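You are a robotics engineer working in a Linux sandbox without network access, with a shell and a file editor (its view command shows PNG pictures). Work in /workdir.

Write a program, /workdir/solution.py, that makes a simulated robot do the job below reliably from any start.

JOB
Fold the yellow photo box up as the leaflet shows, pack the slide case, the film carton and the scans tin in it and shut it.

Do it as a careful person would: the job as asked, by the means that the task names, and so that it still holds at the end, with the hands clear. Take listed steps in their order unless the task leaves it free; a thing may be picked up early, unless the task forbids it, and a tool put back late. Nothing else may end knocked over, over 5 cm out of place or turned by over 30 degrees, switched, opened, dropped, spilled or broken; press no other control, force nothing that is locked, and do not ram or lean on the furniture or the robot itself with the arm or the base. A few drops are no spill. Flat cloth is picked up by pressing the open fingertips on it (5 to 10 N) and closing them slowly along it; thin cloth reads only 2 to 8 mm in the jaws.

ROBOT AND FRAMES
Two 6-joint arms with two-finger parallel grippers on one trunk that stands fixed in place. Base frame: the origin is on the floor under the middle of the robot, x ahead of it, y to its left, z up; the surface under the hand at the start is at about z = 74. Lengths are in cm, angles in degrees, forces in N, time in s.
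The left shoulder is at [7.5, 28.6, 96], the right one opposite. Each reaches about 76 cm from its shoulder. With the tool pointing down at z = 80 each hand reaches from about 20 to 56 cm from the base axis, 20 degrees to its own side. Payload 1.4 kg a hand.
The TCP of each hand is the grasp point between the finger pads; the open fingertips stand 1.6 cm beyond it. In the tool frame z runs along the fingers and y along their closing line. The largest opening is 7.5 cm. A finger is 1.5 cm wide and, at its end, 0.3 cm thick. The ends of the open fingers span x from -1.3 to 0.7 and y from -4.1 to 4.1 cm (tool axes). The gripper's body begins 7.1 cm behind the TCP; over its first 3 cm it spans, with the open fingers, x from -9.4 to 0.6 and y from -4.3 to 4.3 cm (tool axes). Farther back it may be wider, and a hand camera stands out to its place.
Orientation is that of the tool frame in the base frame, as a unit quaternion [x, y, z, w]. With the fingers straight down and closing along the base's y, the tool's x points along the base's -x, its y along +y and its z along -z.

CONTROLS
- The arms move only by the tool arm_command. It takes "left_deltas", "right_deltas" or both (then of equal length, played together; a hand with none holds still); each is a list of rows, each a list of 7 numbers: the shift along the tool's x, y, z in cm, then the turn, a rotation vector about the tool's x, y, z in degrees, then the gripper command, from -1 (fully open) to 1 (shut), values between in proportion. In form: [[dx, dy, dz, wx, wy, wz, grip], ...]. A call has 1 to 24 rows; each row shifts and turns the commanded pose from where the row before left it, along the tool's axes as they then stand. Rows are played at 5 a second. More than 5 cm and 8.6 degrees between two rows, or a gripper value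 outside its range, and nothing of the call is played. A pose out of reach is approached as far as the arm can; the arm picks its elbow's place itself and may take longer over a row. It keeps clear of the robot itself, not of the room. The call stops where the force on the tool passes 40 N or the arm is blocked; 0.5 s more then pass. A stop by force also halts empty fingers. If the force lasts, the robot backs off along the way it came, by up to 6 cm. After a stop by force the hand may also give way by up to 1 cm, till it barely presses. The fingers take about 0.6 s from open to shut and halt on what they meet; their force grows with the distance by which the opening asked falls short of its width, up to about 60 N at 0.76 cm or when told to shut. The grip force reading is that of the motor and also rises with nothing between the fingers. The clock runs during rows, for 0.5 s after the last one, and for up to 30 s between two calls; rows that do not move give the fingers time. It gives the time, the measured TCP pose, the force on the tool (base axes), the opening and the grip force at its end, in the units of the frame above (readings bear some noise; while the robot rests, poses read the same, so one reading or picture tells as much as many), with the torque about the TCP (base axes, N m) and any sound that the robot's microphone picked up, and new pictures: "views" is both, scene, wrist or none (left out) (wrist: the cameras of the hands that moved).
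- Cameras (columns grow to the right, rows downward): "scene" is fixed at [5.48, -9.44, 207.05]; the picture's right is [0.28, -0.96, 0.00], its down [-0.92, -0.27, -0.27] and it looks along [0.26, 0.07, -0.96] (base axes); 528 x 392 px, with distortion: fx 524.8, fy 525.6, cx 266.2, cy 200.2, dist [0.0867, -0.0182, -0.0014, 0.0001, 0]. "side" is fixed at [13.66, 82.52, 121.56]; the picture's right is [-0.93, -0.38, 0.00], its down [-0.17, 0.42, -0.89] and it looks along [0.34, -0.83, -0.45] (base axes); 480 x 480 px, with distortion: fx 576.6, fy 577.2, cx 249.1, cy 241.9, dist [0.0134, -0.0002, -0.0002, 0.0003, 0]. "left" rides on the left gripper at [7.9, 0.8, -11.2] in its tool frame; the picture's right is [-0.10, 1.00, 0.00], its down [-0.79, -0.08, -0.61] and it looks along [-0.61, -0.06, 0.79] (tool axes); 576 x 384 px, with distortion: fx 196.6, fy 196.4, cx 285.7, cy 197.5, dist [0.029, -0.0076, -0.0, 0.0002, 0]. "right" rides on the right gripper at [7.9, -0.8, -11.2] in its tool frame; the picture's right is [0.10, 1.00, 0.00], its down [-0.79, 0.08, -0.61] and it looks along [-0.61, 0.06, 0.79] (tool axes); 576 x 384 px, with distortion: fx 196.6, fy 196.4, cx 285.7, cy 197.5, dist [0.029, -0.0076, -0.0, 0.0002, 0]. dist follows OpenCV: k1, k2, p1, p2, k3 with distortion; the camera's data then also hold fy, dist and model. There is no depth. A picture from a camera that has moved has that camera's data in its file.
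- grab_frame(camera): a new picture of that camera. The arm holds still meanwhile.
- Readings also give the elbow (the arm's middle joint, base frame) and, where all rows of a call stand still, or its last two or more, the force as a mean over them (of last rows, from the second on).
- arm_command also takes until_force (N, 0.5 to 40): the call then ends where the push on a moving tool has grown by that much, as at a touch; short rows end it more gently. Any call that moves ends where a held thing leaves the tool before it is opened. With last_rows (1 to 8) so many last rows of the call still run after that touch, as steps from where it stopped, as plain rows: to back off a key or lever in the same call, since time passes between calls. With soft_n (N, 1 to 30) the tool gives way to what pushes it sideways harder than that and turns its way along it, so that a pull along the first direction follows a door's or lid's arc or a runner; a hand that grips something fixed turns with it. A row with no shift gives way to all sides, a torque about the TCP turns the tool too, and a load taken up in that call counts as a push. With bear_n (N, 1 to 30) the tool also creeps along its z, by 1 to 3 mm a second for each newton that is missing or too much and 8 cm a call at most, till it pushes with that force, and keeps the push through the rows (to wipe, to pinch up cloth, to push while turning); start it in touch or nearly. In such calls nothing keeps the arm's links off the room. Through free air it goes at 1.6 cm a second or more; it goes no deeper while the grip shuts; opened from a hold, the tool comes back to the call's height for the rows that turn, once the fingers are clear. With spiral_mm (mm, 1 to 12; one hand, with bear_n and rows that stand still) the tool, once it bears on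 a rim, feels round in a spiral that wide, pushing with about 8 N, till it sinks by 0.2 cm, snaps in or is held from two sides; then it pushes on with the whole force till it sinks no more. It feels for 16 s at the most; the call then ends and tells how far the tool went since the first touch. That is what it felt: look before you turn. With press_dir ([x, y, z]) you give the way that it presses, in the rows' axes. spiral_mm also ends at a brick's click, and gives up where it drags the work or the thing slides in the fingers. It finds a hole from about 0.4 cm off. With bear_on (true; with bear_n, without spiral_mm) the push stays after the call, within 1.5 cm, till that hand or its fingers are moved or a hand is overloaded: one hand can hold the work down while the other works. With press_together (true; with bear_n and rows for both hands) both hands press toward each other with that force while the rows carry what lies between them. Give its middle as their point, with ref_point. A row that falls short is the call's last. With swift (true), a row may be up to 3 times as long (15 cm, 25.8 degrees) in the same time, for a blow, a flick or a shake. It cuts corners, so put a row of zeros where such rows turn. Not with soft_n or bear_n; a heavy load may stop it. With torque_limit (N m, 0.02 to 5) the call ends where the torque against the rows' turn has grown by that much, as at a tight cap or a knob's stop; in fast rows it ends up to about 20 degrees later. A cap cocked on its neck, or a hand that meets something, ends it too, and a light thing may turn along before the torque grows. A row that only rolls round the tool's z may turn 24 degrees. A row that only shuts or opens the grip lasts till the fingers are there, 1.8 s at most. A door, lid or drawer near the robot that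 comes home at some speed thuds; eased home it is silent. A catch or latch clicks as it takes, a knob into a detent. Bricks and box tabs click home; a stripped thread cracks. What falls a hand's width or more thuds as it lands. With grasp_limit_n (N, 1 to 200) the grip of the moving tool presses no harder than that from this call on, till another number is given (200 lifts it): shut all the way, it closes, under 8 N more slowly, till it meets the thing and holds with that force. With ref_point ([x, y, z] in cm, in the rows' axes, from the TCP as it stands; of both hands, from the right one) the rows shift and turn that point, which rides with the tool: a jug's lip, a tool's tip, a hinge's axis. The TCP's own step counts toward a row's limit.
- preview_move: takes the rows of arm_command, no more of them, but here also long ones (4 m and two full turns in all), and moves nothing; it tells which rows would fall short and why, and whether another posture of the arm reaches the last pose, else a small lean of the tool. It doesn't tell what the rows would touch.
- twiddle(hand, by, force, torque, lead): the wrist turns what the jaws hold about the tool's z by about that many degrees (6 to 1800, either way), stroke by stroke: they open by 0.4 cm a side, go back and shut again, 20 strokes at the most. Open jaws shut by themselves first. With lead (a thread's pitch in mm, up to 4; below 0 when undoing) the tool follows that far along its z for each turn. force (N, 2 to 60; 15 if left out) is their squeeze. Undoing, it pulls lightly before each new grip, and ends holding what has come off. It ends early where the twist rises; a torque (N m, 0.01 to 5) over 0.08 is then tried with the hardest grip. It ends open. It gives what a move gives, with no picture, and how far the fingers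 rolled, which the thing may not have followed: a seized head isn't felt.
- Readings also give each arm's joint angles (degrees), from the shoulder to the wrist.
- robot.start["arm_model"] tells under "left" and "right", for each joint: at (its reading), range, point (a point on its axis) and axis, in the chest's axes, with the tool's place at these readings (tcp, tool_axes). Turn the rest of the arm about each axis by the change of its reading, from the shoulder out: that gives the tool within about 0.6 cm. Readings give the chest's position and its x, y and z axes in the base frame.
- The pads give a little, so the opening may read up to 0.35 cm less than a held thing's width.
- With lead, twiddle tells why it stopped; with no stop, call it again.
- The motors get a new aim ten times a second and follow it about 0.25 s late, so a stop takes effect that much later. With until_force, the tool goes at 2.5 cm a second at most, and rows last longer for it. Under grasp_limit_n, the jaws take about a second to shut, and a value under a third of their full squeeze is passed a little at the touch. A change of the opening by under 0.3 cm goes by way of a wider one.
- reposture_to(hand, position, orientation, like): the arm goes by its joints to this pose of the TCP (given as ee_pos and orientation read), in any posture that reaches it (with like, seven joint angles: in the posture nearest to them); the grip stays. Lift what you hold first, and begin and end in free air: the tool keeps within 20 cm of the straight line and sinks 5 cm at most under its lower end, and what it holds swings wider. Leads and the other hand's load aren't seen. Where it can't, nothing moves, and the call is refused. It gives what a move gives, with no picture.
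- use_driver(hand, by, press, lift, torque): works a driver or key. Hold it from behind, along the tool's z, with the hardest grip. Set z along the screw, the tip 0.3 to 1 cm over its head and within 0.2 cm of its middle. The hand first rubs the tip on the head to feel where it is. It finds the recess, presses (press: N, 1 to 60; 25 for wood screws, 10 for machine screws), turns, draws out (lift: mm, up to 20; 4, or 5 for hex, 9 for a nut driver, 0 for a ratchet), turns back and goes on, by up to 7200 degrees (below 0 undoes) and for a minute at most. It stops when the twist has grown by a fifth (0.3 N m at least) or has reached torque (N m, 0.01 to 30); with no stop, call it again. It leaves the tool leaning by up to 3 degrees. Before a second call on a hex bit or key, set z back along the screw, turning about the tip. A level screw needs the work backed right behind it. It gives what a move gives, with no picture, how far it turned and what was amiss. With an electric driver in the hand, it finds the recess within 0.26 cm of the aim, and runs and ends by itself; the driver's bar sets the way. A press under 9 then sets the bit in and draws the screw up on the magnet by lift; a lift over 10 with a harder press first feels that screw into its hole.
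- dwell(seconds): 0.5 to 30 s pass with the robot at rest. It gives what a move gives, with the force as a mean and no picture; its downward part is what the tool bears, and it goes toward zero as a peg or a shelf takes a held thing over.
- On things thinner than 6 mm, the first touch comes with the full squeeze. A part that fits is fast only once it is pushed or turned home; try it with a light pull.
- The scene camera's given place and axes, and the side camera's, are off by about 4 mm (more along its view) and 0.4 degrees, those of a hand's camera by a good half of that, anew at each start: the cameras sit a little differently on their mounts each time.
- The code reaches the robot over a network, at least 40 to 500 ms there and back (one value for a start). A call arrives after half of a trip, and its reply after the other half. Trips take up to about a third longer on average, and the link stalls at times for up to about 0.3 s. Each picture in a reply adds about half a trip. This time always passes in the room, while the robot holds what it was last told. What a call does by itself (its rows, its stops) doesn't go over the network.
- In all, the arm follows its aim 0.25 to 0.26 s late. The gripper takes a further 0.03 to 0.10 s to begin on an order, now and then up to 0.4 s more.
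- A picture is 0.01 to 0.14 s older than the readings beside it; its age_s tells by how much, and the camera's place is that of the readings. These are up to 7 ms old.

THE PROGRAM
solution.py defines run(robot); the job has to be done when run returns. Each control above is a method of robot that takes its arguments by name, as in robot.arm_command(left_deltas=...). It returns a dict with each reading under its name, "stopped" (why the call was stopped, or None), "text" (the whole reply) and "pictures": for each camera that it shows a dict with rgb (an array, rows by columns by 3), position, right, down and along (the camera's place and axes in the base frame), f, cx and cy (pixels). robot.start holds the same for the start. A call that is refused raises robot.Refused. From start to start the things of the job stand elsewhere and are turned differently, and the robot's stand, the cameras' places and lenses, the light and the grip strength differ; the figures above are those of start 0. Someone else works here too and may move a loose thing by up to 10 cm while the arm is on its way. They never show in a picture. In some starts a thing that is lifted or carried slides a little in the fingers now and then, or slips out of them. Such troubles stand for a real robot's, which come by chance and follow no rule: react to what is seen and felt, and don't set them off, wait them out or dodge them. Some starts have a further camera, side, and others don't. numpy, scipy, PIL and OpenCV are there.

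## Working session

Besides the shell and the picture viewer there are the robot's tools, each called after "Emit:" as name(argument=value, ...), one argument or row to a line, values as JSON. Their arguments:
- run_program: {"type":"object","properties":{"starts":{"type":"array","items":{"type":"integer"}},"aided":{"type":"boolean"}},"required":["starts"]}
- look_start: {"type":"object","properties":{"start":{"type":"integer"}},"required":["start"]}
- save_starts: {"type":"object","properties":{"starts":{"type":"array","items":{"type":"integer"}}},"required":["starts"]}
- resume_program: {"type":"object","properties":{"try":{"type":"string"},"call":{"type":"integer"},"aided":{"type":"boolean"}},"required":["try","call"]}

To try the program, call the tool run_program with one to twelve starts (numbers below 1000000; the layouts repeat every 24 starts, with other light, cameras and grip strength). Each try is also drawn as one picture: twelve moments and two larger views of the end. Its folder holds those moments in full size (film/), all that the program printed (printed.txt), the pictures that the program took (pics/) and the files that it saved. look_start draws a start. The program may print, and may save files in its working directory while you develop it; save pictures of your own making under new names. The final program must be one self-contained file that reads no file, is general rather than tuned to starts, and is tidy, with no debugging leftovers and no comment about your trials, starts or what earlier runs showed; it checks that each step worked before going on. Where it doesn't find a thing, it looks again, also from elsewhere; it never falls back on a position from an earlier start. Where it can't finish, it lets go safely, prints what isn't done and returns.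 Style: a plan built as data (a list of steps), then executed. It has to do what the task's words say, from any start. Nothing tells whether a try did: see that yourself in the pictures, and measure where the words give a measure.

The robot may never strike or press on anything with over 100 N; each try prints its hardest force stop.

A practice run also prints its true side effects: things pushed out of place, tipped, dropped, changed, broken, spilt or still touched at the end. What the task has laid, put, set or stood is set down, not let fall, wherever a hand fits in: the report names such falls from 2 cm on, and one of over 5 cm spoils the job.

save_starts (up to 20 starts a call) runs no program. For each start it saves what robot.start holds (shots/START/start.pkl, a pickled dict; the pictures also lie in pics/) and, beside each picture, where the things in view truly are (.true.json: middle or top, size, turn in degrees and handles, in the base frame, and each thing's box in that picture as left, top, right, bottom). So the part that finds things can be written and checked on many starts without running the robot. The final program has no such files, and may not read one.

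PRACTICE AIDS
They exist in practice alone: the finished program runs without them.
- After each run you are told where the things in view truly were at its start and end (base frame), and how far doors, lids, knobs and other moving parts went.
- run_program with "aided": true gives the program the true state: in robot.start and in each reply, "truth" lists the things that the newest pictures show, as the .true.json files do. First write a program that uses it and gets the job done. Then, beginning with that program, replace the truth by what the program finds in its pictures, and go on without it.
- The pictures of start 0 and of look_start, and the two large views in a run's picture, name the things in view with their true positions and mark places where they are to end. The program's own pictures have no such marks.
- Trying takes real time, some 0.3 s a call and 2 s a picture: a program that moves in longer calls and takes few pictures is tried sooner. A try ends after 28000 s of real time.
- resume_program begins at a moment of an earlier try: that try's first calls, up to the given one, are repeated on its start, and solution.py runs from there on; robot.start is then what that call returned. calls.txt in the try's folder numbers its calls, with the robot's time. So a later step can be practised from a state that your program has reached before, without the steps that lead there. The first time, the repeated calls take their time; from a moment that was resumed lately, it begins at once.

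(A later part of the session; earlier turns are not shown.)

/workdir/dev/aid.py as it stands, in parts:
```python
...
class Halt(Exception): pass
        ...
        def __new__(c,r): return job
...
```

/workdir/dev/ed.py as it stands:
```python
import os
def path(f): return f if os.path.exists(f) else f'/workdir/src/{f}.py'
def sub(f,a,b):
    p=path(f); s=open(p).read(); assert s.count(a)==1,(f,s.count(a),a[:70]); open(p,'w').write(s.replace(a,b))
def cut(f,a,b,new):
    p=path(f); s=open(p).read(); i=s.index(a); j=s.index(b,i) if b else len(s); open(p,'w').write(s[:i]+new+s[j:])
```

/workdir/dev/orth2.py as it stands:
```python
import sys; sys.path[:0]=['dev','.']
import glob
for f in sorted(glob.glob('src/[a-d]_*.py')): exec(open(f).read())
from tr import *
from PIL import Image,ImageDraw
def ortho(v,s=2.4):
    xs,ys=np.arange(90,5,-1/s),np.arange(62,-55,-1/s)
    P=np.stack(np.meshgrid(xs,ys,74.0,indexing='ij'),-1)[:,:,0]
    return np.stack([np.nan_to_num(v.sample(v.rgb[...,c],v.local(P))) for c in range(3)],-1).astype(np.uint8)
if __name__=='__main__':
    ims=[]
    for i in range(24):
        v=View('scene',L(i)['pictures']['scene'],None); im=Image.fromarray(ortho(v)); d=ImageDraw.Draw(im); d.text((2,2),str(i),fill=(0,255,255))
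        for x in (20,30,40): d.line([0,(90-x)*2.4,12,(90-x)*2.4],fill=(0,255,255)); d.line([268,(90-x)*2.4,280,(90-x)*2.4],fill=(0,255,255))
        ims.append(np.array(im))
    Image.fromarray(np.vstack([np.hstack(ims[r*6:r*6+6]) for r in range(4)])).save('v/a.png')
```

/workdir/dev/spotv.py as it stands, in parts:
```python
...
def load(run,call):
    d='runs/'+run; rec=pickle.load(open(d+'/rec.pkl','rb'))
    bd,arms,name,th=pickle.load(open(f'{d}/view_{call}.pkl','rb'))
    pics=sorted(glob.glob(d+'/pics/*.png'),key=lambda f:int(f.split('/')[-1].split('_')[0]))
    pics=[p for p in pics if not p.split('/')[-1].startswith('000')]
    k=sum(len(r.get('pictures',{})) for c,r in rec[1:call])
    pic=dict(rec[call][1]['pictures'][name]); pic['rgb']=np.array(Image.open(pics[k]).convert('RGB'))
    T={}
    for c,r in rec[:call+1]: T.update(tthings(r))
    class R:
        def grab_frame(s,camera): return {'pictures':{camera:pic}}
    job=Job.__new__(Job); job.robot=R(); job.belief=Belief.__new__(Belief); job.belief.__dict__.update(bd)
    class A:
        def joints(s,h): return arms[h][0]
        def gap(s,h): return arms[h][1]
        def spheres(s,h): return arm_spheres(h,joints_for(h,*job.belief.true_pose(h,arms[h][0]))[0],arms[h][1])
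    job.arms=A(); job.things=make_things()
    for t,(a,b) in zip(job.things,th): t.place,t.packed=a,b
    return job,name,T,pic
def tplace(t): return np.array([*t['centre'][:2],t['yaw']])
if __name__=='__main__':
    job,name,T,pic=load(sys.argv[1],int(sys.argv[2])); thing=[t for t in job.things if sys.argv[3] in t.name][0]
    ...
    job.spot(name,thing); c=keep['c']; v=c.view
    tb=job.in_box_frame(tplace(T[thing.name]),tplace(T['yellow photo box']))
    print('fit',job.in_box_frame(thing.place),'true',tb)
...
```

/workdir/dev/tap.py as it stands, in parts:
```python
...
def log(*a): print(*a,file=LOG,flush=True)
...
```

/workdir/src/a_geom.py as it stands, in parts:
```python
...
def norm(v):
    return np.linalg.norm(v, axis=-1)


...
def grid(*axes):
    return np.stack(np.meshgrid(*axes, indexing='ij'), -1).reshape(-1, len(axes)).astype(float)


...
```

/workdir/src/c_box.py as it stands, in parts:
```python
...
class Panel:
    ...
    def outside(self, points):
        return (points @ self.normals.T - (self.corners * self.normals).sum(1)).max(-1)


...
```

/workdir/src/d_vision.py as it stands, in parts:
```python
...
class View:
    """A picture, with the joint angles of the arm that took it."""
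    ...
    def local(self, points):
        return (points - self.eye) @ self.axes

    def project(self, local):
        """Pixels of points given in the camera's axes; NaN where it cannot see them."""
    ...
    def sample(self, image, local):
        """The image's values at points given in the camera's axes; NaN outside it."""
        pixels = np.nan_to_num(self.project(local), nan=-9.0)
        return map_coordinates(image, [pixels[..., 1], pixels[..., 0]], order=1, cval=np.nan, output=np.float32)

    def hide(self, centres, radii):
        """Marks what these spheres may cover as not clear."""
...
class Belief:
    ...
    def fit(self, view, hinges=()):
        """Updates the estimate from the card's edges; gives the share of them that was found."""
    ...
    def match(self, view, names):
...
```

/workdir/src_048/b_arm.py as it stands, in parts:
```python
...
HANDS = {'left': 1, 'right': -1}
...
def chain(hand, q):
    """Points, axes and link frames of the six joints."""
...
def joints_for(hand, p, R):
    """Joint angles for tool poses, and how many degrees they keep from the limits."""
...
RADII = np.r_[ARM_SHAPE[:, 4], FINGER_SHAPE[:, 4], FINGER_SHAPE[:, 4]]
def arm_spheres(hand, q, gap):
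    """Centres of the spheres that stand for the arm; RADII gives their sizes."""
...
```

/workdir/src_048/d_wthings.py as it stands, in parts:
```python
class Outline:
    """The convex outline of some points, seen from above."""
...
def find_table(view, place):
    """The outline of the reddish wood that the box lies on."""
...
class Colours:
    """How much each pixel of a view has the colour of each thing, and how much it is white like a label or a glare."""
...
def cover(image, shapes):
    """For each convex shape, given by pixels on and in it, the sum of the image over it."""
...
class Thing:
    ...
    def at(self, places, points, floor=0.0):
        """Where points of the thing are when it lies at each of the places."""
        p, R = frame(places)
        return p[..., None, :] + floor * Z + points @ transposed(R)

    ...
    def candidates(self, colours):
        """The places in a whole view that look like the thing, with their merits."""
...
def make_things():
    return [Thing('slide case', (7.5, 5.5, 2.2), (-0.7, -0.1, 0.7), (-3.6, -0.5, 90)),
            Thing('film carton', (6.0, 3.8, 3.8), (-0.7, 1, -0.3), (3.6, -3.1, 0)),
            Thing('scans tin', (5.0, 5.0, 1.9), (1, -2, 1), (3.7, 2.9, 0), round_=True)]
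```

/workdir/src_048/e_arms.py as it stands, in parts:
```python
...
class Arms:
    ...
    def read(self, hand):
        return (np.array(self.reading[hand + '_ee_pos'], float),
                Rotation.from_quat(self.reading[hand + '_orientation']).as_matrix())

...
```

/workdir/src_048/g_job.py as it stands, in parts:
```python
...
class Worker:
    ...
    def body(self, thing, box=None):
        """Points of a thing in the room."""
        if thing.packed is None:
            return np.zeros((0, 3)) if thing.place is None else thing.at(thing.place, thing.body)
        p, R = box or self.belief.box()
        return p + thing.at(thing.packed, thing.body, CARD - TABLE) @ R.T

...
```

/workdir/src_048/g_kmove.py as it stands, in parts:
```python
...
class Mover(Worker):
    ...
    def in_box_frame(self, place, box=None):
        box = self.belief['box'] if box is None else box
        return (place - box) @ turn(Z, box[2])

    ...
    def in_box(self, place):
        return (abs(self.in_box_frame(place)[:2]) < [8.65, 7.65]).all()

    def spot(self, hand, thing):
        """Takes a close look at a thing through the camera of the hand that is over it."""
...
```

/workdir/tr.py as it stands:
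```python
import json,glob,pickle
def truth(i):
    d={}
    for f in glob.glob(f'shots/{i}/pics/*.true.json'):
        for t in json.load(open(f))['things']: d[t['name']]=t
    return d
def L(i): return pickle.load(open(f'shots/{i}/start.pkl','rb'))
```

View /tmp/m.png

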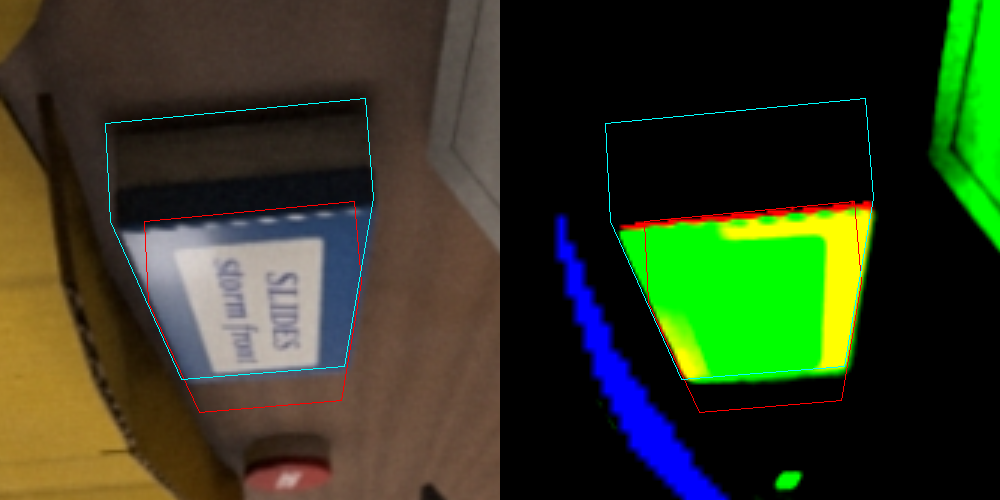

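```bash
cd /workdir && ls dev/ && cat > dev/spotreg.py <<'E'
# spotreg.py RUNS... : re-does all spots; error in the box frame (or relative to the box's error)
import sys,re
argv=sys.argv[1:]; sys.argv=['x']
src=open('dev/spotv.py').read().split("if __name__")[0]
src=src.replace("rec=pickle.load(open(d+'/rec.pkl','rb'))","rec=REC(d)")
import functools,pickle
@functools.lru_cache(2)
def REC(d): return pickle.load(open(d+'/rec.pkl','rb'))
exec(src)
import os
E={}
for run in argv:
    rec=REC('runs/'+run)
    L=open(f'runs/{run}/log.txt').read().split('\n')
    views=sorted(int(re.findall(r'view_(\d+)',f)[0]) for f in glob.glob(f'runs/{run}/view_*.pkl'))
    last=0; which=None
    for l in L:
        m=re.match(r'(\d+) ',l)
        if m: last=int(m.group(1))
        m=re.match(r'\* (aside|pack) (\w+ \w+)',l)
        if m: which=m.group(2)
        if l.startswith('* spot'):
            call=min(v for v in views if v>last)
            job,name,T,pic=load(run,call); thing=[t for t in job.things if t.name==which][0]
            if name=='scene' or which not in T: continue
            job.leaflet=None
            try: job.spot(name,thing)
            except Failed as e: print(run,call,which,e); continue
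            tb=job.in_box_frame(tplace(T[thing.name]),tplace(T['yellow photo box']))
            e=job.in_box_frame(thing.place)-tb; e[2]=0 if thing.round else (e[2]+90)%180-90
            inb=job.in_box(thing.place)
            E.setdefault((which,bool(inb)),[]).append(e)
            if norm(e/[1,1,8])>(0.5 if inb else 1.1): print(run,call,which,name,'in' if inb else 'out',e,T[which]['centre'][2],T[which]['tilt'])
for k,v in sorted(E.items()): v=np.array(v); print(k,len(v),'mean',v.mean(0).round(2),'rms',np.sqrt((v**2).mean(0)).round(2).tolist())
E
time python3 dev/spotreg.py $(cd runs; ls -d 048_*)
```

```text
aid.py
aimchk.py
ang.py
base0.py
base1.py
bot.py
cam.py
col.npy
crops.py
dbg.py
e1.py
e2.py
e3.py
e4.py
e5.py
e6.py
e7.py
ed.py
fitcol.py
fitk.py
fitk2.py
fitkin.py
idn.py
kin.py
leaf.py
lookv.py
maps.py
maps2.py
mock.py
mockall.sh
mont.py
orth.py
orth2.py
outl.py
pin.py
prev.pkl
reach1.py
reach2.py
rec.py
rect.py
reg.py
regl.py
spotv.py
tab1.py
tap.py
th1.py
top.py
v1.py
v2.py
v3.py
v4.py
v5.py
v6.py
v7.py
why.py
x0.py
x1.py
x2.py
x3.py
048_start25 459 slide case right in [-0.1  0.9  0.4] 75.4 0
048_start27 46 scans tin right out [1.4 0.2 0. ] 74.9 0
048_start27 55 scans tin right out [1.2 0.1 0. ] 74.9 0
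048_start27 526 slide case right in [-0.2  1.   0. ] 75.4 0
048_start27 541 film carton right in [ 1.8 -0.2  0. ] 76.2 0
048_start29 388 slide case right in [-0.1  0.8 -1. ] 75.4 0
048_start32 480 slide case right in [-0.3  0.6  0.3] 75.4 0
048_start32 511 scans tin right in [-0.1  0.6  0. ] 75.2 0
048_start32 516 scans tin left in [ 0.8 -0.3  0. ] 75.2 0
048_start33 80 slide case right out [0.1 4.  0.6] 75.1 0
048_start33 91 slide case right out [0.2 4.  0.6] 75.1 0
048_start36 187 slide case right out [-1.3  0.4 -2.2] 75.1 0
048_start36 437 slide case right in [-0.   0.7  0.4] 75.4 0
048_start36 469 scans tin right in [-0.2  0.8  0. ] 75.2 0
048_start39 491 slide case right in [-0.1  0.7  0.9] 75.4 0
048_start46 226 slide case left out [-0.  -2.9  0.6] 75.1 0
048_start46 235 slide case left out [ 0.1 -2.9  0.2] 75.1 0
048_start46 255 slide case left out [  9.9 -10.9  51.6] 75.1 0
('film carton', False) 12 mean [-0.  -0.2 -0.2] rms [0.3, 0.4, 0.65]
('film carton', True) 7 mean [ 0.4 -0.1 -0.5] rms [0.71, 0.14, 0.98]
('scans tin', False) 11 mean [ 0.3 -0.   0. ] rms [0.62, 0.29, 0.0]
('scans tin', True) 6 mean [0.  0.2 0. ] rms [0.37, 0.46, 0.0]
('slide case', False) 17 mean [ 0.8 -0.6  3.3] rms [2.47, 3.16, 12.56]
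('slide case', True) 6 mean [-0.1  0.8  0.2] rms [0.17, 0.78, 0.61]
real	0m31.392s
user	0m47.885s
sys	0m0.344s
```

```bash
cd /workdir && cat > /tmp/e.py <<'E'
import sys; sys.path.insert(0,'dev')
from ed import sub,cut
cut('d_wthings','    def fit(self, colours, guess','    def candidates(','''    def fit(self, colours, guess, span, floor=0.0, hidden=0.0):
        """The place within span of the guess where the thing's top covers the most of its colours, and how well it does.

        Its sides may lie in the dark, so they lose little where they show no colour.
        """
        view, own = colours.view, colours.own[self]
        foreign = np.maximum(sum(colours.own.values()) - 2 * own, 0)
        like = np.minimum(own + colours.white * (1 - np.minimum(foreign, 1)), 1) * (1 - hidden)
        unlike = view.clear * (1 - hidden) - like
        place, turns, top = np.array(guess, float), 90.0 * (not self.round), self.corners[:, 2] > 0
        for count in (4, 2, 2, 2, 2):
            steps = np.linspace(-1, 1, 2 * count + 1)
            places = place + grid(steps * span, steps * span, np.unique(steps * turns))
            shapes = view.project(view.local(self.at(places, self.corners, floor)))
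            best = (cover(like - 0.15 * unlike, shapes) - 0.85 * cover(unlike, shapes[:, top])).argmax()
            place, span, turns = places[best], span / count, turns / count
        shape = np.nan_to_num(shapes[best])
        whole, ringed = shape[None], 1.4 * shape[None] - 0.4 * shape.mean(0)
        area = max(cover(np.ones_like(own), whole[:, top])[0], 30)
        merit = cover(like - unlike - foreign, whole[:, top]) - cover(like, ringed) + cover(like, whole)
        return place, (merit[0] + min(2 * cover(own, whole)[0], 0.3 * area)) / area

''')
sub('g_kmove','''        place, merit = thing.fit(Colours''','''        for other in self.things:
            if other is not thing and other.packed is not None:
                pixels = view.project(view.local(self.body(other)))
                if np.isfinite(pixels).all():
                    cv2.fillConvexPoly(hidden, cv2.convexHull(pixels.astype(np.int32)), 1.0)
        place, merit = thing.fit(Colours''')
E
python3 /tmp/e.py; time python3 dev/spotreg.py $(cd runs; ls -d 048_*); cat dev/th1.py | head -40
```

```text
048_start27 46 scans tin right out [1.1 0.1 0. ] 74.9 0
048_start33 80 slide case right out [-0.3  3.5  2. ] 75.1 0
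048_start33 91 slide case right out [-0.4  3.8  0.6] 75.1 0
048_start36 187 slide case right out [-1.3 -0.2 -2.2] 75.1 0
048_start36 426 slide case right out [ 0.7 -0.9  0.5] 75.1 0
048_start46 255 slide case left out [  9.2 -10.5  50.2] 75.1 0
('film carton', False) 12 mean [-0.1 -0.3  0. ] rms [0.39, 0.39, 0.58]
('film carton', True) 7 mean [ 0.  -0.1 -0.1] rms [0.09, 0.14, 0.91]
('scans tin', False) 11 mean [ 0.2 -0.1  0. ] rms [0.53, 0.27, 0.0]
('scans tin', True) 6 mean [-0.2 -0.   0. ] rms [0.24, 0.19, 0.0]
('slide case', False) 17 mean [ 0.6 -0.4  3.2] rms [2.3, 2.86, 12.22]
('slide case', True) 6 mean [-0.1 -0.1  0.2] rms [0.14, 0.12, 0.61]
import sys,time; sys.path[:0]=['dev','.']
from orth2 import *
np.set_printoptions(suppress=True,precision=2,linewidth=200)
ims=[]
for i in range(24):
    st=L(i); t=truth(i); B=Belief(st); v=View('scene',st['pictures']['scene'],None)
    T=find_table(v,np.array(t['yellow photo box']['centre']))
    for h in HANDS:
        q=joints_for(h,np.array(st[h+'_ee_pos']),Rotation.from_quat(st[h+'_orientation']).as_matrix())[0]
        v.hide(arm_spheres(h,q,7.5),RADII+1.5); pv=chain(h,q)[0]; v.hide(np.vstack([np.linspace(pv[k], pv[k + 1], 7) for k in (1, 2)]), np.full(14, 6.5))
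    s=2.4; im=ortho(v); P=np.stack(np.meshgrid(np.arange(90,5,-1/s),np.arange(62,-55,-1/s),indexing='ij'),-1)
    im[abs(T.outside(P))<.25]=(0,255,255); ims.append(im); out=f'{i:2d}'; t0=time.time()
    for th in make_things():
        c=sorted(th.candidates(v),key=lambda c:-c[1]); tr=t[th.name]; tp=np.r_[tr['centre'][:2],tr['yaw']]
        good=[k for k in c if norm(k[0][:2]-tp[:2])<3]; bad=[k[1] for k in c if norm(k[0][:2]-tp[:2])>=3 and T.outside(k[0])<0]
        if good: e=good[0][0]-tp; e[2]=0 if th.round else (e[2]+90)%180-90; out+=' | %4.1f %4.1f %4.0f m%5.2f'%(*e,good[0][1])
        else: out+=' |'+' '*22
        out+=' (%5.2f)'%max(bad+[-1])
    print(out,'%.1fs'%(time.time()-t0))
Image.fromarray(np.vstack([np.hstack(ims[r*6:r*6+6]) for r in range(4)])).save('v/a.png')
real	0m35.463s
user	0m51.883s
sys	0m0.360s
```

```bash
cd /workdir && python3 dev/spotv.py 048_start33 80 slide; grep -E '^(7[6-9]|8[0-9]|9[0-2]) |^\* (spot|aside|REC)' runs/048_start33/log.txt | head -24 | cut -c1-170
```

```text
fit [  0.  -23.2  62. ] true [   0.3  -26.6 -120. ]
* aside slide case right [32.0 -32.0 0.0] 4.8 tilt 0 skew 0
79 r [-0.2 -23.4 5.4] F[1 0 1] g7.5 
* spot sl[34.6 -18.5 45.0]e[0.9 0.5 0.0] fi[52.8 -31.4 -1.4]e[0.7 0.1 0.6] sc[43.4 -29.8 0.0]e[0.5 0.1 87.0]
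81 r [0.2 -22.6 2.9] F[-2 -2 2] g7.5 
82 r [0.4 -22.7 2.9] F[-1 -0 0] g7.5 
83 r [0.3 -22.9 3.0] F[-1 -0 -1] g7.5 
84 r [0.3 -22.8 0.5] F[-1 -0 1] g7.5 
85 r [0.3 -22.8 0.3] F[-1 -1 1] g5.5 sl=33.6,-19.0,75.1,-135
86 r [1.1 -36.4 5.2] F[3 1 -0] g5.5 sl=30.9,-32.4,80.0,179
87 r [1.3 -36.3 4.5] F[-1 -1 0] g5.5 sl=31.1,-32.4,79.4,179
88 r [1.3 -36.3 0.2] F[-1 -0 4] g5.5 sl=31.1,-32.5,75.1,180
89 r [1.3 -36.3 0.2] F[-1 -1 -1] g6.5 sl=31.1,-32.4,75.1,180
90 r [1.1 -36.4 5.3] F[0 -0 -1] g6.5 
* spot sl[31.9 -32.0 0.0]e[0.8 0.4 0.0] fi[52.8 -31.4 -1.4]e[0.7 0.1 0.6] sc[43.4 -29.8 0.0]e[0.5 0.1 87.0]
* RECOVER Failed('the box was not seen')
* RECOVER Failed('the left back ear does not stay in')
* RECOVER Failed('the box was not seen')
* RECOVER Failed('the box was not seen')
* RECOVER Failed('the box was not seen')
```

View /tmp/m.png

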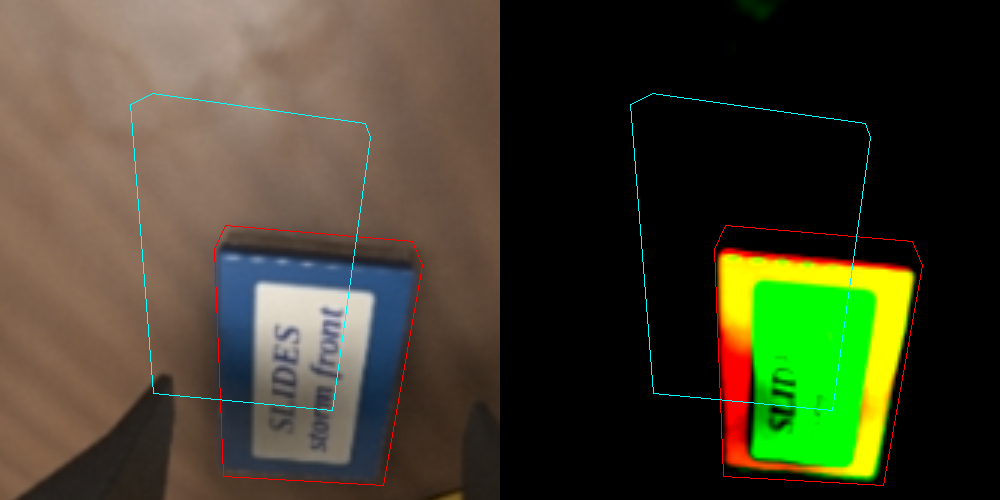

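```bash
cd /workdir && cat > dev/watchreg.py <<'E'
# watchreg.py : merits of true and false candidates in all start pictures and logged scene views
import sys,re,functools,pickle
sys.argv=['x']; sys.path.insert(0,'.')
src=open('dev/spotv.py').read().split("if __name__")[0].replace("rec=pickle.load(open(d+'/rec.pkl','rb'))","rec=REC(d)")
@functools.lru_cache(2)
def REC(d): return pickle.load(open(d+'/rec.pkl','rb'))
exec(src)
G={};Bd={}
def go(tag,v,things,T,table):
    c=Colours(v,things)
    for th in things:
        if th.packed is not None or th.name not in T: continue
        tp=tplace(T[th.name]); cs=th.candidates(c)
        vis=v.sample(v.clear,v.local(th.at(tp,th.corners))); vis=np.nan_to_num(vis).mean()
        good=[k for k in cs if norm(k[0][:2]-tp[:2])<3]; bad=[k for k in cs if norm(k[0][:2]-tp[:2])>=3 and table.outside(k[0])<6 and not any(norm(k[0][:2]-tplace(T[o.name])[:2])<3.5 for o in things if o.name in T)]
        other=[k[1] for k in cs if norm(k[0][:2]-tp[:2])>=3 and any(norm(k[0][:2]-tplace(T[o.name])[:2])<3.5 for o in things if o.name in T)]
        m=max([k[1] for k in good],default=-1)
        if vis>.95:
            e=max(good,key=lambda k:k[1])[0]-tp if good else np.zeros(3); e[2]=0 if th.round else (e[2]+90)%180-90
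            G.setdefault(th.name,[]).append([m,*e])
            if m<.7: print(tag,th.name,'low',round(m,2))
        b=max([k[1] for k in bad],default=-1)
        if b>.6: print(tag,th.name,'false',round(b,2),max(bad,key=lambda k:k[1])[0],'true',round(m,2))
        if max(other,default=-1)>min(.65,9): print(tag,th.name,'other thing',round(max(other),2),'true',round(m,2))
from tr import truth,L
for i in range(24):
    st=L(i); t=truth(i); v=View('scene',st['pictures']['scene'],None); table=find_table(v,np.array(t['yellow photo box']['centre']))
    for h in HANDS:
        q=joints_for(h,np.array(st[h+'_ee_pos']),Rotation.from_quat(st[h+'_orientation']).as_matrix())[0]
        v.hide(arm_spheres(h,q,7.5),RADII+1.5); pv=chain(h,q)[0]; v.hide(np.vstack([np.linspace(pv[k], pv[k + 1], 7) for k in (1, 2)]), np.full(14, 6.5))
    go(f'shot{i}',v,make_things(),t,table)
for d in sorted(glob.glob('runs/048_*')):
    run=d[5:]; n=0
    st=pickle.load(open(sorted(glob.glob(d+'/state_*'))[0],'rb')); table=Outline.__new__(Outline); table.sides=st['table']
    for f in sorted(glob.glob(d+'/view_*.pkl')):
        if pickle.load(open(f,'rb'))[2]!='scene': continue
        call=int(re.findall(r'view_(\d+)',f)[0]); n+=1
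        if n%2: continue
        job,name,T,pic=load(run,call); go(f'{run} {call}',job.view('scene'),job.things,T,table)
for k,v in G.items(): v=np.array(v); print(k,len(v),np.percentile(v[:,0],[0,5,50]).round(2).tolist(),'rms',np.sqrt((v[:,1:]**2).mean(0)).round(2).tolist())
E
time python3 dev/watchreg.py
```

```text
shot1 film carton other thing 0.8 true 1.14
shot5 film carton other thing 0.74 true 1.24
shot9 film carton other thing 0.76 true 1.0
shot10 film carton other thing 0.82 true 1.16
shot16 film carton other thing 0.75 true 1.18
shot17 film carton other thing 0.72 true -1
shot19 film carton other thing 0.78 true 1.18
shot22 film carton other thing 0.89 true 1.22
shot23 film carton other thing 0.72 true -1
048_start25 238 film carton other thing 0.77 true 1.2
048_start25 271 film carton other thing 0.78 true 1.2
048_start25 298 film carton other thing 0.78 true 1.21
048_start25 444 film carton other thing 0.77 true 1.21
048_start25 6 film carton other thing 0.78 true 1.2
048_start27 554 film carton low -1
048_start29 5 film carton other thing 0.7 true 0.91
048_start29 6 film carton other thing 0.7 true 0.91
048_start33 136 film carton other thing 0.85 true 1.23
048_start33 165 film carton other thing 0.86 true 1.22
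048_start33 171 film carton other thing 0.87 true 1.23
048_start33 177 film carton other thing 0.87 true 1.22
048_start33 179 film carton other thing 0.89 true 1.22
048_start33 185 film carton other thing 0.88 true 1.22
048_start33 6 film carton other thing 0.75 true 1.23
048_start33 77 film carton other thing 0.73 true 1.22
048_start39 115 film carton other thing 0.98 true 1.17
048_start39 247 film carton other thing 0.94 true 1.17
048_start39 277 film carton other thing 0.95 true 1.17
048_start39 358 film carton other thing 0.97 true 1.17
048_start39 5 film carton other thing 0.96 true 1.17
048_start39 6 film carton other thing 0.94 true 1.17
048_start46 165 film carton other thing 0.81 true 1.21
048_start46 229 film carton other thing 0.82 true 1.21
048_start46 231 film carton other thing 0.82 true 1.21
048_start46 239 film carton other thing 0.81 true 1.21
048_start46 265 film carton other thing 0.67 true 1.2
048_start46 265 scans tin low -1Traceback (most recent call last):
  File "/workdir/dev/watchreg.py", line 39, in <module>
    job,name,T,pic=load(run,call); go(f'{run} {call}',job.view('scene'),job.things,T,table)
                   ~~~~^^^^^^^^^^
  File "<string>", line 16, in load
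IndexError: list index out of range

real	1m50.364s
user	1m59.292s
sys	0m0.434s
```

```bash
cd /workdir && cat > /tmp/e.py <<'E'
import sys; sys.path.insert(0,'dev')
from ed import sub,cut
sub('d_wthings',"merit = cover(like - unlike - foreign, whole[:, top]) - cover(like, ringed) + cover(like, whole)","merit = cover(like - unlike, whole[:, top]) - cover(like + foreign * (1 - hidden), ringed) + cover(like, whole)")
sub('dev/watchreg.py',"job,name,T,pic=load(run,call); go(","if run.endswith('46') and call>260: continue\n        job,name,T,pic=load(run,call); go(")
sub('dev/watchreg.py',"if n%2:","if n%3:")
E
python3 /tmp/e.py; time python3 dev/watchreg.py
```

```text
048_start29 5 slide case low 0.7
slide case 41 [0.7, 0.79, 1.17] rms [0.72, 0.38, 0.53]
film carton 50 [0.89, 0.89, 1.17] rms [0.72, 0.38, 1.27]
scans tin 46 [0.9, 0.94, 1.12] rms [0.74, 0.44, 0.0]
real	1m20.005s
user	1m26.955s
sys	0m0.308s
```

```bash
cd /workdir && sed -n 235,300p src/d_vision.py; cat dev/mock.py | head -90
```

```text
                miss = offset - rates @ step
                weight = found / (1 + (miss / (scale * reach)) ** 2) ** 2 / (0.8 * reach) ** 2
                information = stiffness + rates.T @ (rates * weight[:, None])
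                step = np.linalg.solve(information, rates.T @ (weight * offset) + stiffness @ (prior - self.x))
            self.x += step
            cov = np.linalg.inv(information)
        else:
            good = found & (abs(miss) < 2)
            share = good[~backed].sum() / max((~backed).sum(), 40)
            self.seen = {name: (int(good[owner == name].sum()), int((owner == name).sum())) for name in PANELS}
            if share > 0.5:
                self.cov = cov
                return share
        self.x = prior
        return 0.0


def find_edges(view, local, across, along, backed, reach, widest):
    """For each expected edge point: how many pixels outward it truly lies, and whether it was found."""
    steps = np.arange(-widest - 3, widest + 3.1, 0.5)
    line = local[:, None] + across[:, None] * steps[:, None]
    yellow, tint, light = (view.sample(image, line) for image in (view.yellow, view.tint, view.light))
    windows = np.lib.stride_tricks.sliding_window_view(np.stack([yellow, tint, light]), 13, axis=-1)
    inner, outer = windows[..., :6].mean(-1), windows[..., 7:].mean(-1)
    shade = np.minimum(abs(inner[2] - outer[2]) / (inner[2] + outer[2] + 10) * 12, 1.2) * np.minimum(inner[0], outer[0])
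    score = np.nan_to_num(np.where(backed[:, None], shade, inner[0] - outer[0]))
    cut, away = along.any(1), abs(steps[6:-6]) / reach[:, None]
    score[cut] = ribs(view, line[cut], along[cut])[:, 6:-6]
    best = np.where(away > 1, -1, score - 0.2 * away).argmax(1)
    rows = np.arange(len(best))
    profile = np.nan_to_num(np.where(backed[:, None], windows[2][rows, best], windows[1][rows, best]))
    drop = profile[:, :1] - profile[:, -1:]
    inside = np.clip((profile - profile[:, -1:]) / np.where(abs(drop) < 1, 1, drop), 0, 1)
    return steps[best] + np.where(cut, 3, 0.5 * (inside.sum(1) - 0.5)), score[rows, best] > 0.45


def ribs(view, lines, along):
    """For points on lines across some edges, how much light and dark take turns along the edge."""
    light = view.sample(view.light, lines[:, :, None] + along[:, None, None] * np.linspace(-0.5, 0.5, 9)[:, None])
    turns = (abs(np.diff(light)).sum(-1) - abs(light[..., -1] - light[..., 0])) / (light.mean(-1) + 25)
    return np.sqrt(gaussian_filter1d(abs(np.nan_to_num(turns)), 3.0, axis=1)) - 0.1


def best_place(score, middle, span, step):
    """The place (x, y, yaw) with the highest score, which is a function of many poses."""
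    for _ in range(3):
        xs, ys, yaws = (m + np.arange(-s, s + 1e-6, d) for m, s, d in zip(middle, span, step))
        places = grid(yaws, xs, ys)[:, [1, 2, 0]]
        scores = np.concatenate([score(*frame(part)) for part in np.split(places, len(yaws))])
        middle, span, step = places[scores.argmax()], np.array(step), np.array(step) / 3
    return middle


def gathered(view, image, p, R, points):
    """The sum of an image over some points, for each of their poses."""
    return np.nan_to_num(view.sample(image, view.local(p[:, None] + points @ transposed(R)))).sum(1)


def find_box(view, angles, middle, span):
    """Rough place of the box, folded to these angles."""
    card, around = card_points(panel_poses(angles), 'face'), grid(np.arange(-18, 19, 2.0), np.arange(-23, 36, 2.0), 0)
    apart = cKDTree(card[:, :2]).query(around[:, :2])[0]
    ring, image = around[(apart > 1.2) & (apart < 3.5)], (2 * view.yellow - 1) * view.clear
    return best_place(lambda p, R: gathered(view, image, p, R, card[::9]) - gathered(view, image, p, R, ring), middle, span, (2.5, 2.5, 8))


# kinematic mock of the whole job: mock.py START [v]
import sys,os,time,traceback
sys.path.insert(0,'.')
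from tr import *
import glob as G
exec(''.join(open(f).read() for f in sorted(G.glob('src/[a-h]_*.py'))))
np.set_printoptions(suppress=True,precision=1,linewidth=200)
i=int(sys.argv[1]); V=len(sys.argv)>2; st=L(i); TR=truth(i)
class Mock:
    Refused=RuntimeError
    def __init__(s): s.start=st; s.s={k:v for k,v in st.items()}; s.s['text']=''; s.s['stopped']=None; s.n=0; s.width=0
    def out(s): s.n+=1; return dict(s.s)
    def arm_command(s,left_deltas=None,right_deltas=None,**k):
        for h,rows in (('left',left_deltas),('right',right_deltas)):
            if not rows: continue
            assert len(rows)<=24
            p=np.array(s.s[h+'_ee_pos']);R=Rotation.from_quat(s.s[h+'_orientation']).as_matrix()
            for r in rows:
                assert norm(np.array(r[:3]))<=5 and norm(np.array(r[3:6]))<=8.6 and abs(r[6])<=1 and all(type(v)==float for v in r),r
                p=p+R@r[:3];R=R@turn(r[3:6])
            s.s[h+'_ee_pos']=list(p); s.s[h+'_orientation']=list(Rotation.from_matrix(R).as_quat())
            s.s[h+'_finger_gap']=max((1-r[6])*3.75,s.width)
        s.s['time_s']+=.7+.2*len(left_deltas or right_deltas); s.s['heard']='click' if 1 else None
        return s.out()
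    def reposture_to(s,hand,position,orientation):
        s.s[hand+'_ee_pos']=list(position); s.s[hand+'_orientation']=list(orientation); s.s['time_s']+=2.5; return s.out()
    def grab_frame(s,camera): return s.out()
    def dwell(s,seconds): s.s['time_s']+=seconds; return s.out()
M=Mock(); W={}
def f1(v): return '['+' '.join(f'{x:.0f}' for x in v)+']'
def say(*a): print(*a,end='\n' if V else ' ',flush=True)
def survey(s):
    views=[s.view(n) for n in ('left','right','scene')]
    b=TR['yellow photo box']; s.belief.expect('box',[*b['centre'][:2],b['yaw']],[.1]*3)
    s.table=find_table(views[2],s.belief['box']); p,R=s.belief.box(); card=p+s.card(parts=['face'])[::3]@R.T
    for v in views: v.hide(card,np.full(len(card),3.0))
    s.leaflet=find_leaflet(views,s.table,p); s.views=views
    for h in HANDS: s.arms.swing(h,PARK[h])
    for t in s.things:
        T=TR.get(t.name)
        W[t]=np.array([*T['centre'][:2],T['yaw']]) if T else np.array([30.,-30+9*s.things.index(t),0]); t.place=W[t]
    say(f'#{i}',f1(s.belief['box']),*[f1(t.place) for t in s.things if V])
    Worker.view=lambda s,n:None
Worker.survey=survey
def look(s,n,*h):
    for k in h: s.belief.expect(k,s.belief[k][0]+(15 if s.belief[k][0]>60 and 'wall' not in k and 'ear' not in k else 12 if k=='inner wall' else 0))
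    for k in HINGES:
        if 'side' in k and s.belief[k][0]>79: s.belief.expect(k,84)
        if 'wing' in k and s.belief[k][0]>88: s.belief.expect(k,92)
Worker.look=look
def watch(s,v):
    for t in s.things:
        if t.packed is None: t.place=W[t]
Worker.watch=watch
def spot(s,h,t): W[t]=t.place; M.width=t.size[1]-.15 if M.width==0 and not getattr(t,'up',0) else 0; t.up=bool(M.width)
Mover.spot=spot
def decide(s,v,g):
    for k,a in g[0].items(): s.expect(k,a)
    return 0
Belief.decide=decide
def wrap(K,n,pre=None,post=None):
    f=getattr(K,n)
    def g(s,*a,**k):
        t=time.time()
        if pre: pre(s,*a)
        r=f(s,*a,**k)
        if post: post(s,r,time.time()-t,*a)
        return r
    setattr(K,n,g)
wrap(Mover,'find_place',post=lambda s,r,t,steps:say(f'<{steps[0].words}> place',f1(r),f'{t:.0f}s'))
wrap(Mover,'carry',post=lambda s,r,t,p:say('c' if norm(p-s.belief['box'])<.1 else 'c'+f1(s.belief['box'])))
def dr(s,spots,way,what):
    say('DRAG',what if what=='box' else what.name[:5],f1(way))
    if what!='box': W[what]=W[what]+way
wrap(Mover,'drag',pre=dr)
wrap(Mover,'plan_transfer',post=lambda s,r,t,th,tg,c,fl:say(('P' if fl else 'A')+th.name[:2]+str(r[0])[0]+(f1(r[2][:2]) if r[0] and not fl else '')+('h' if r[3]==12 else '')))
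wrap(Worker,'recover',pre=lambda s:say('RECOVER',repr(sys.exc_info()[1])))
if V: wrap(Worker,'within_reach',post=lambda s,r,t,k:say('   cost %.1f'%r[0],r[1],f'{t:.1f}s'))
def rl(s,steps):
    k=steps[0].stroke
    if V: say('reloc',steps[0].words,f1(s.belief['box']),s.consider(k,s.belief.box(),s.things)[0],[s.consider(k,s.belief.box(),[u for u in s.things if u is not t])[0] for t in s.things],s.supported(k,s.belief['box']),*[f1(t.place) for t in s.things],s.holding)
wrap(Mover,'relocate',pre=rl)
co=carry_out
def carry_out(job,steps):
    if V: say('==',steps[0].words,M.s['time_s'])
    co(job,steps)
t0=time.time()
try: run(M); print(f'calls {M.n} sim {M.s["time_s"]:.0f} cpu {time.time()-t0:.0f}')
except Exception: print(''.join(traceback.format_exc().splitlines(True)[-9:]))
```

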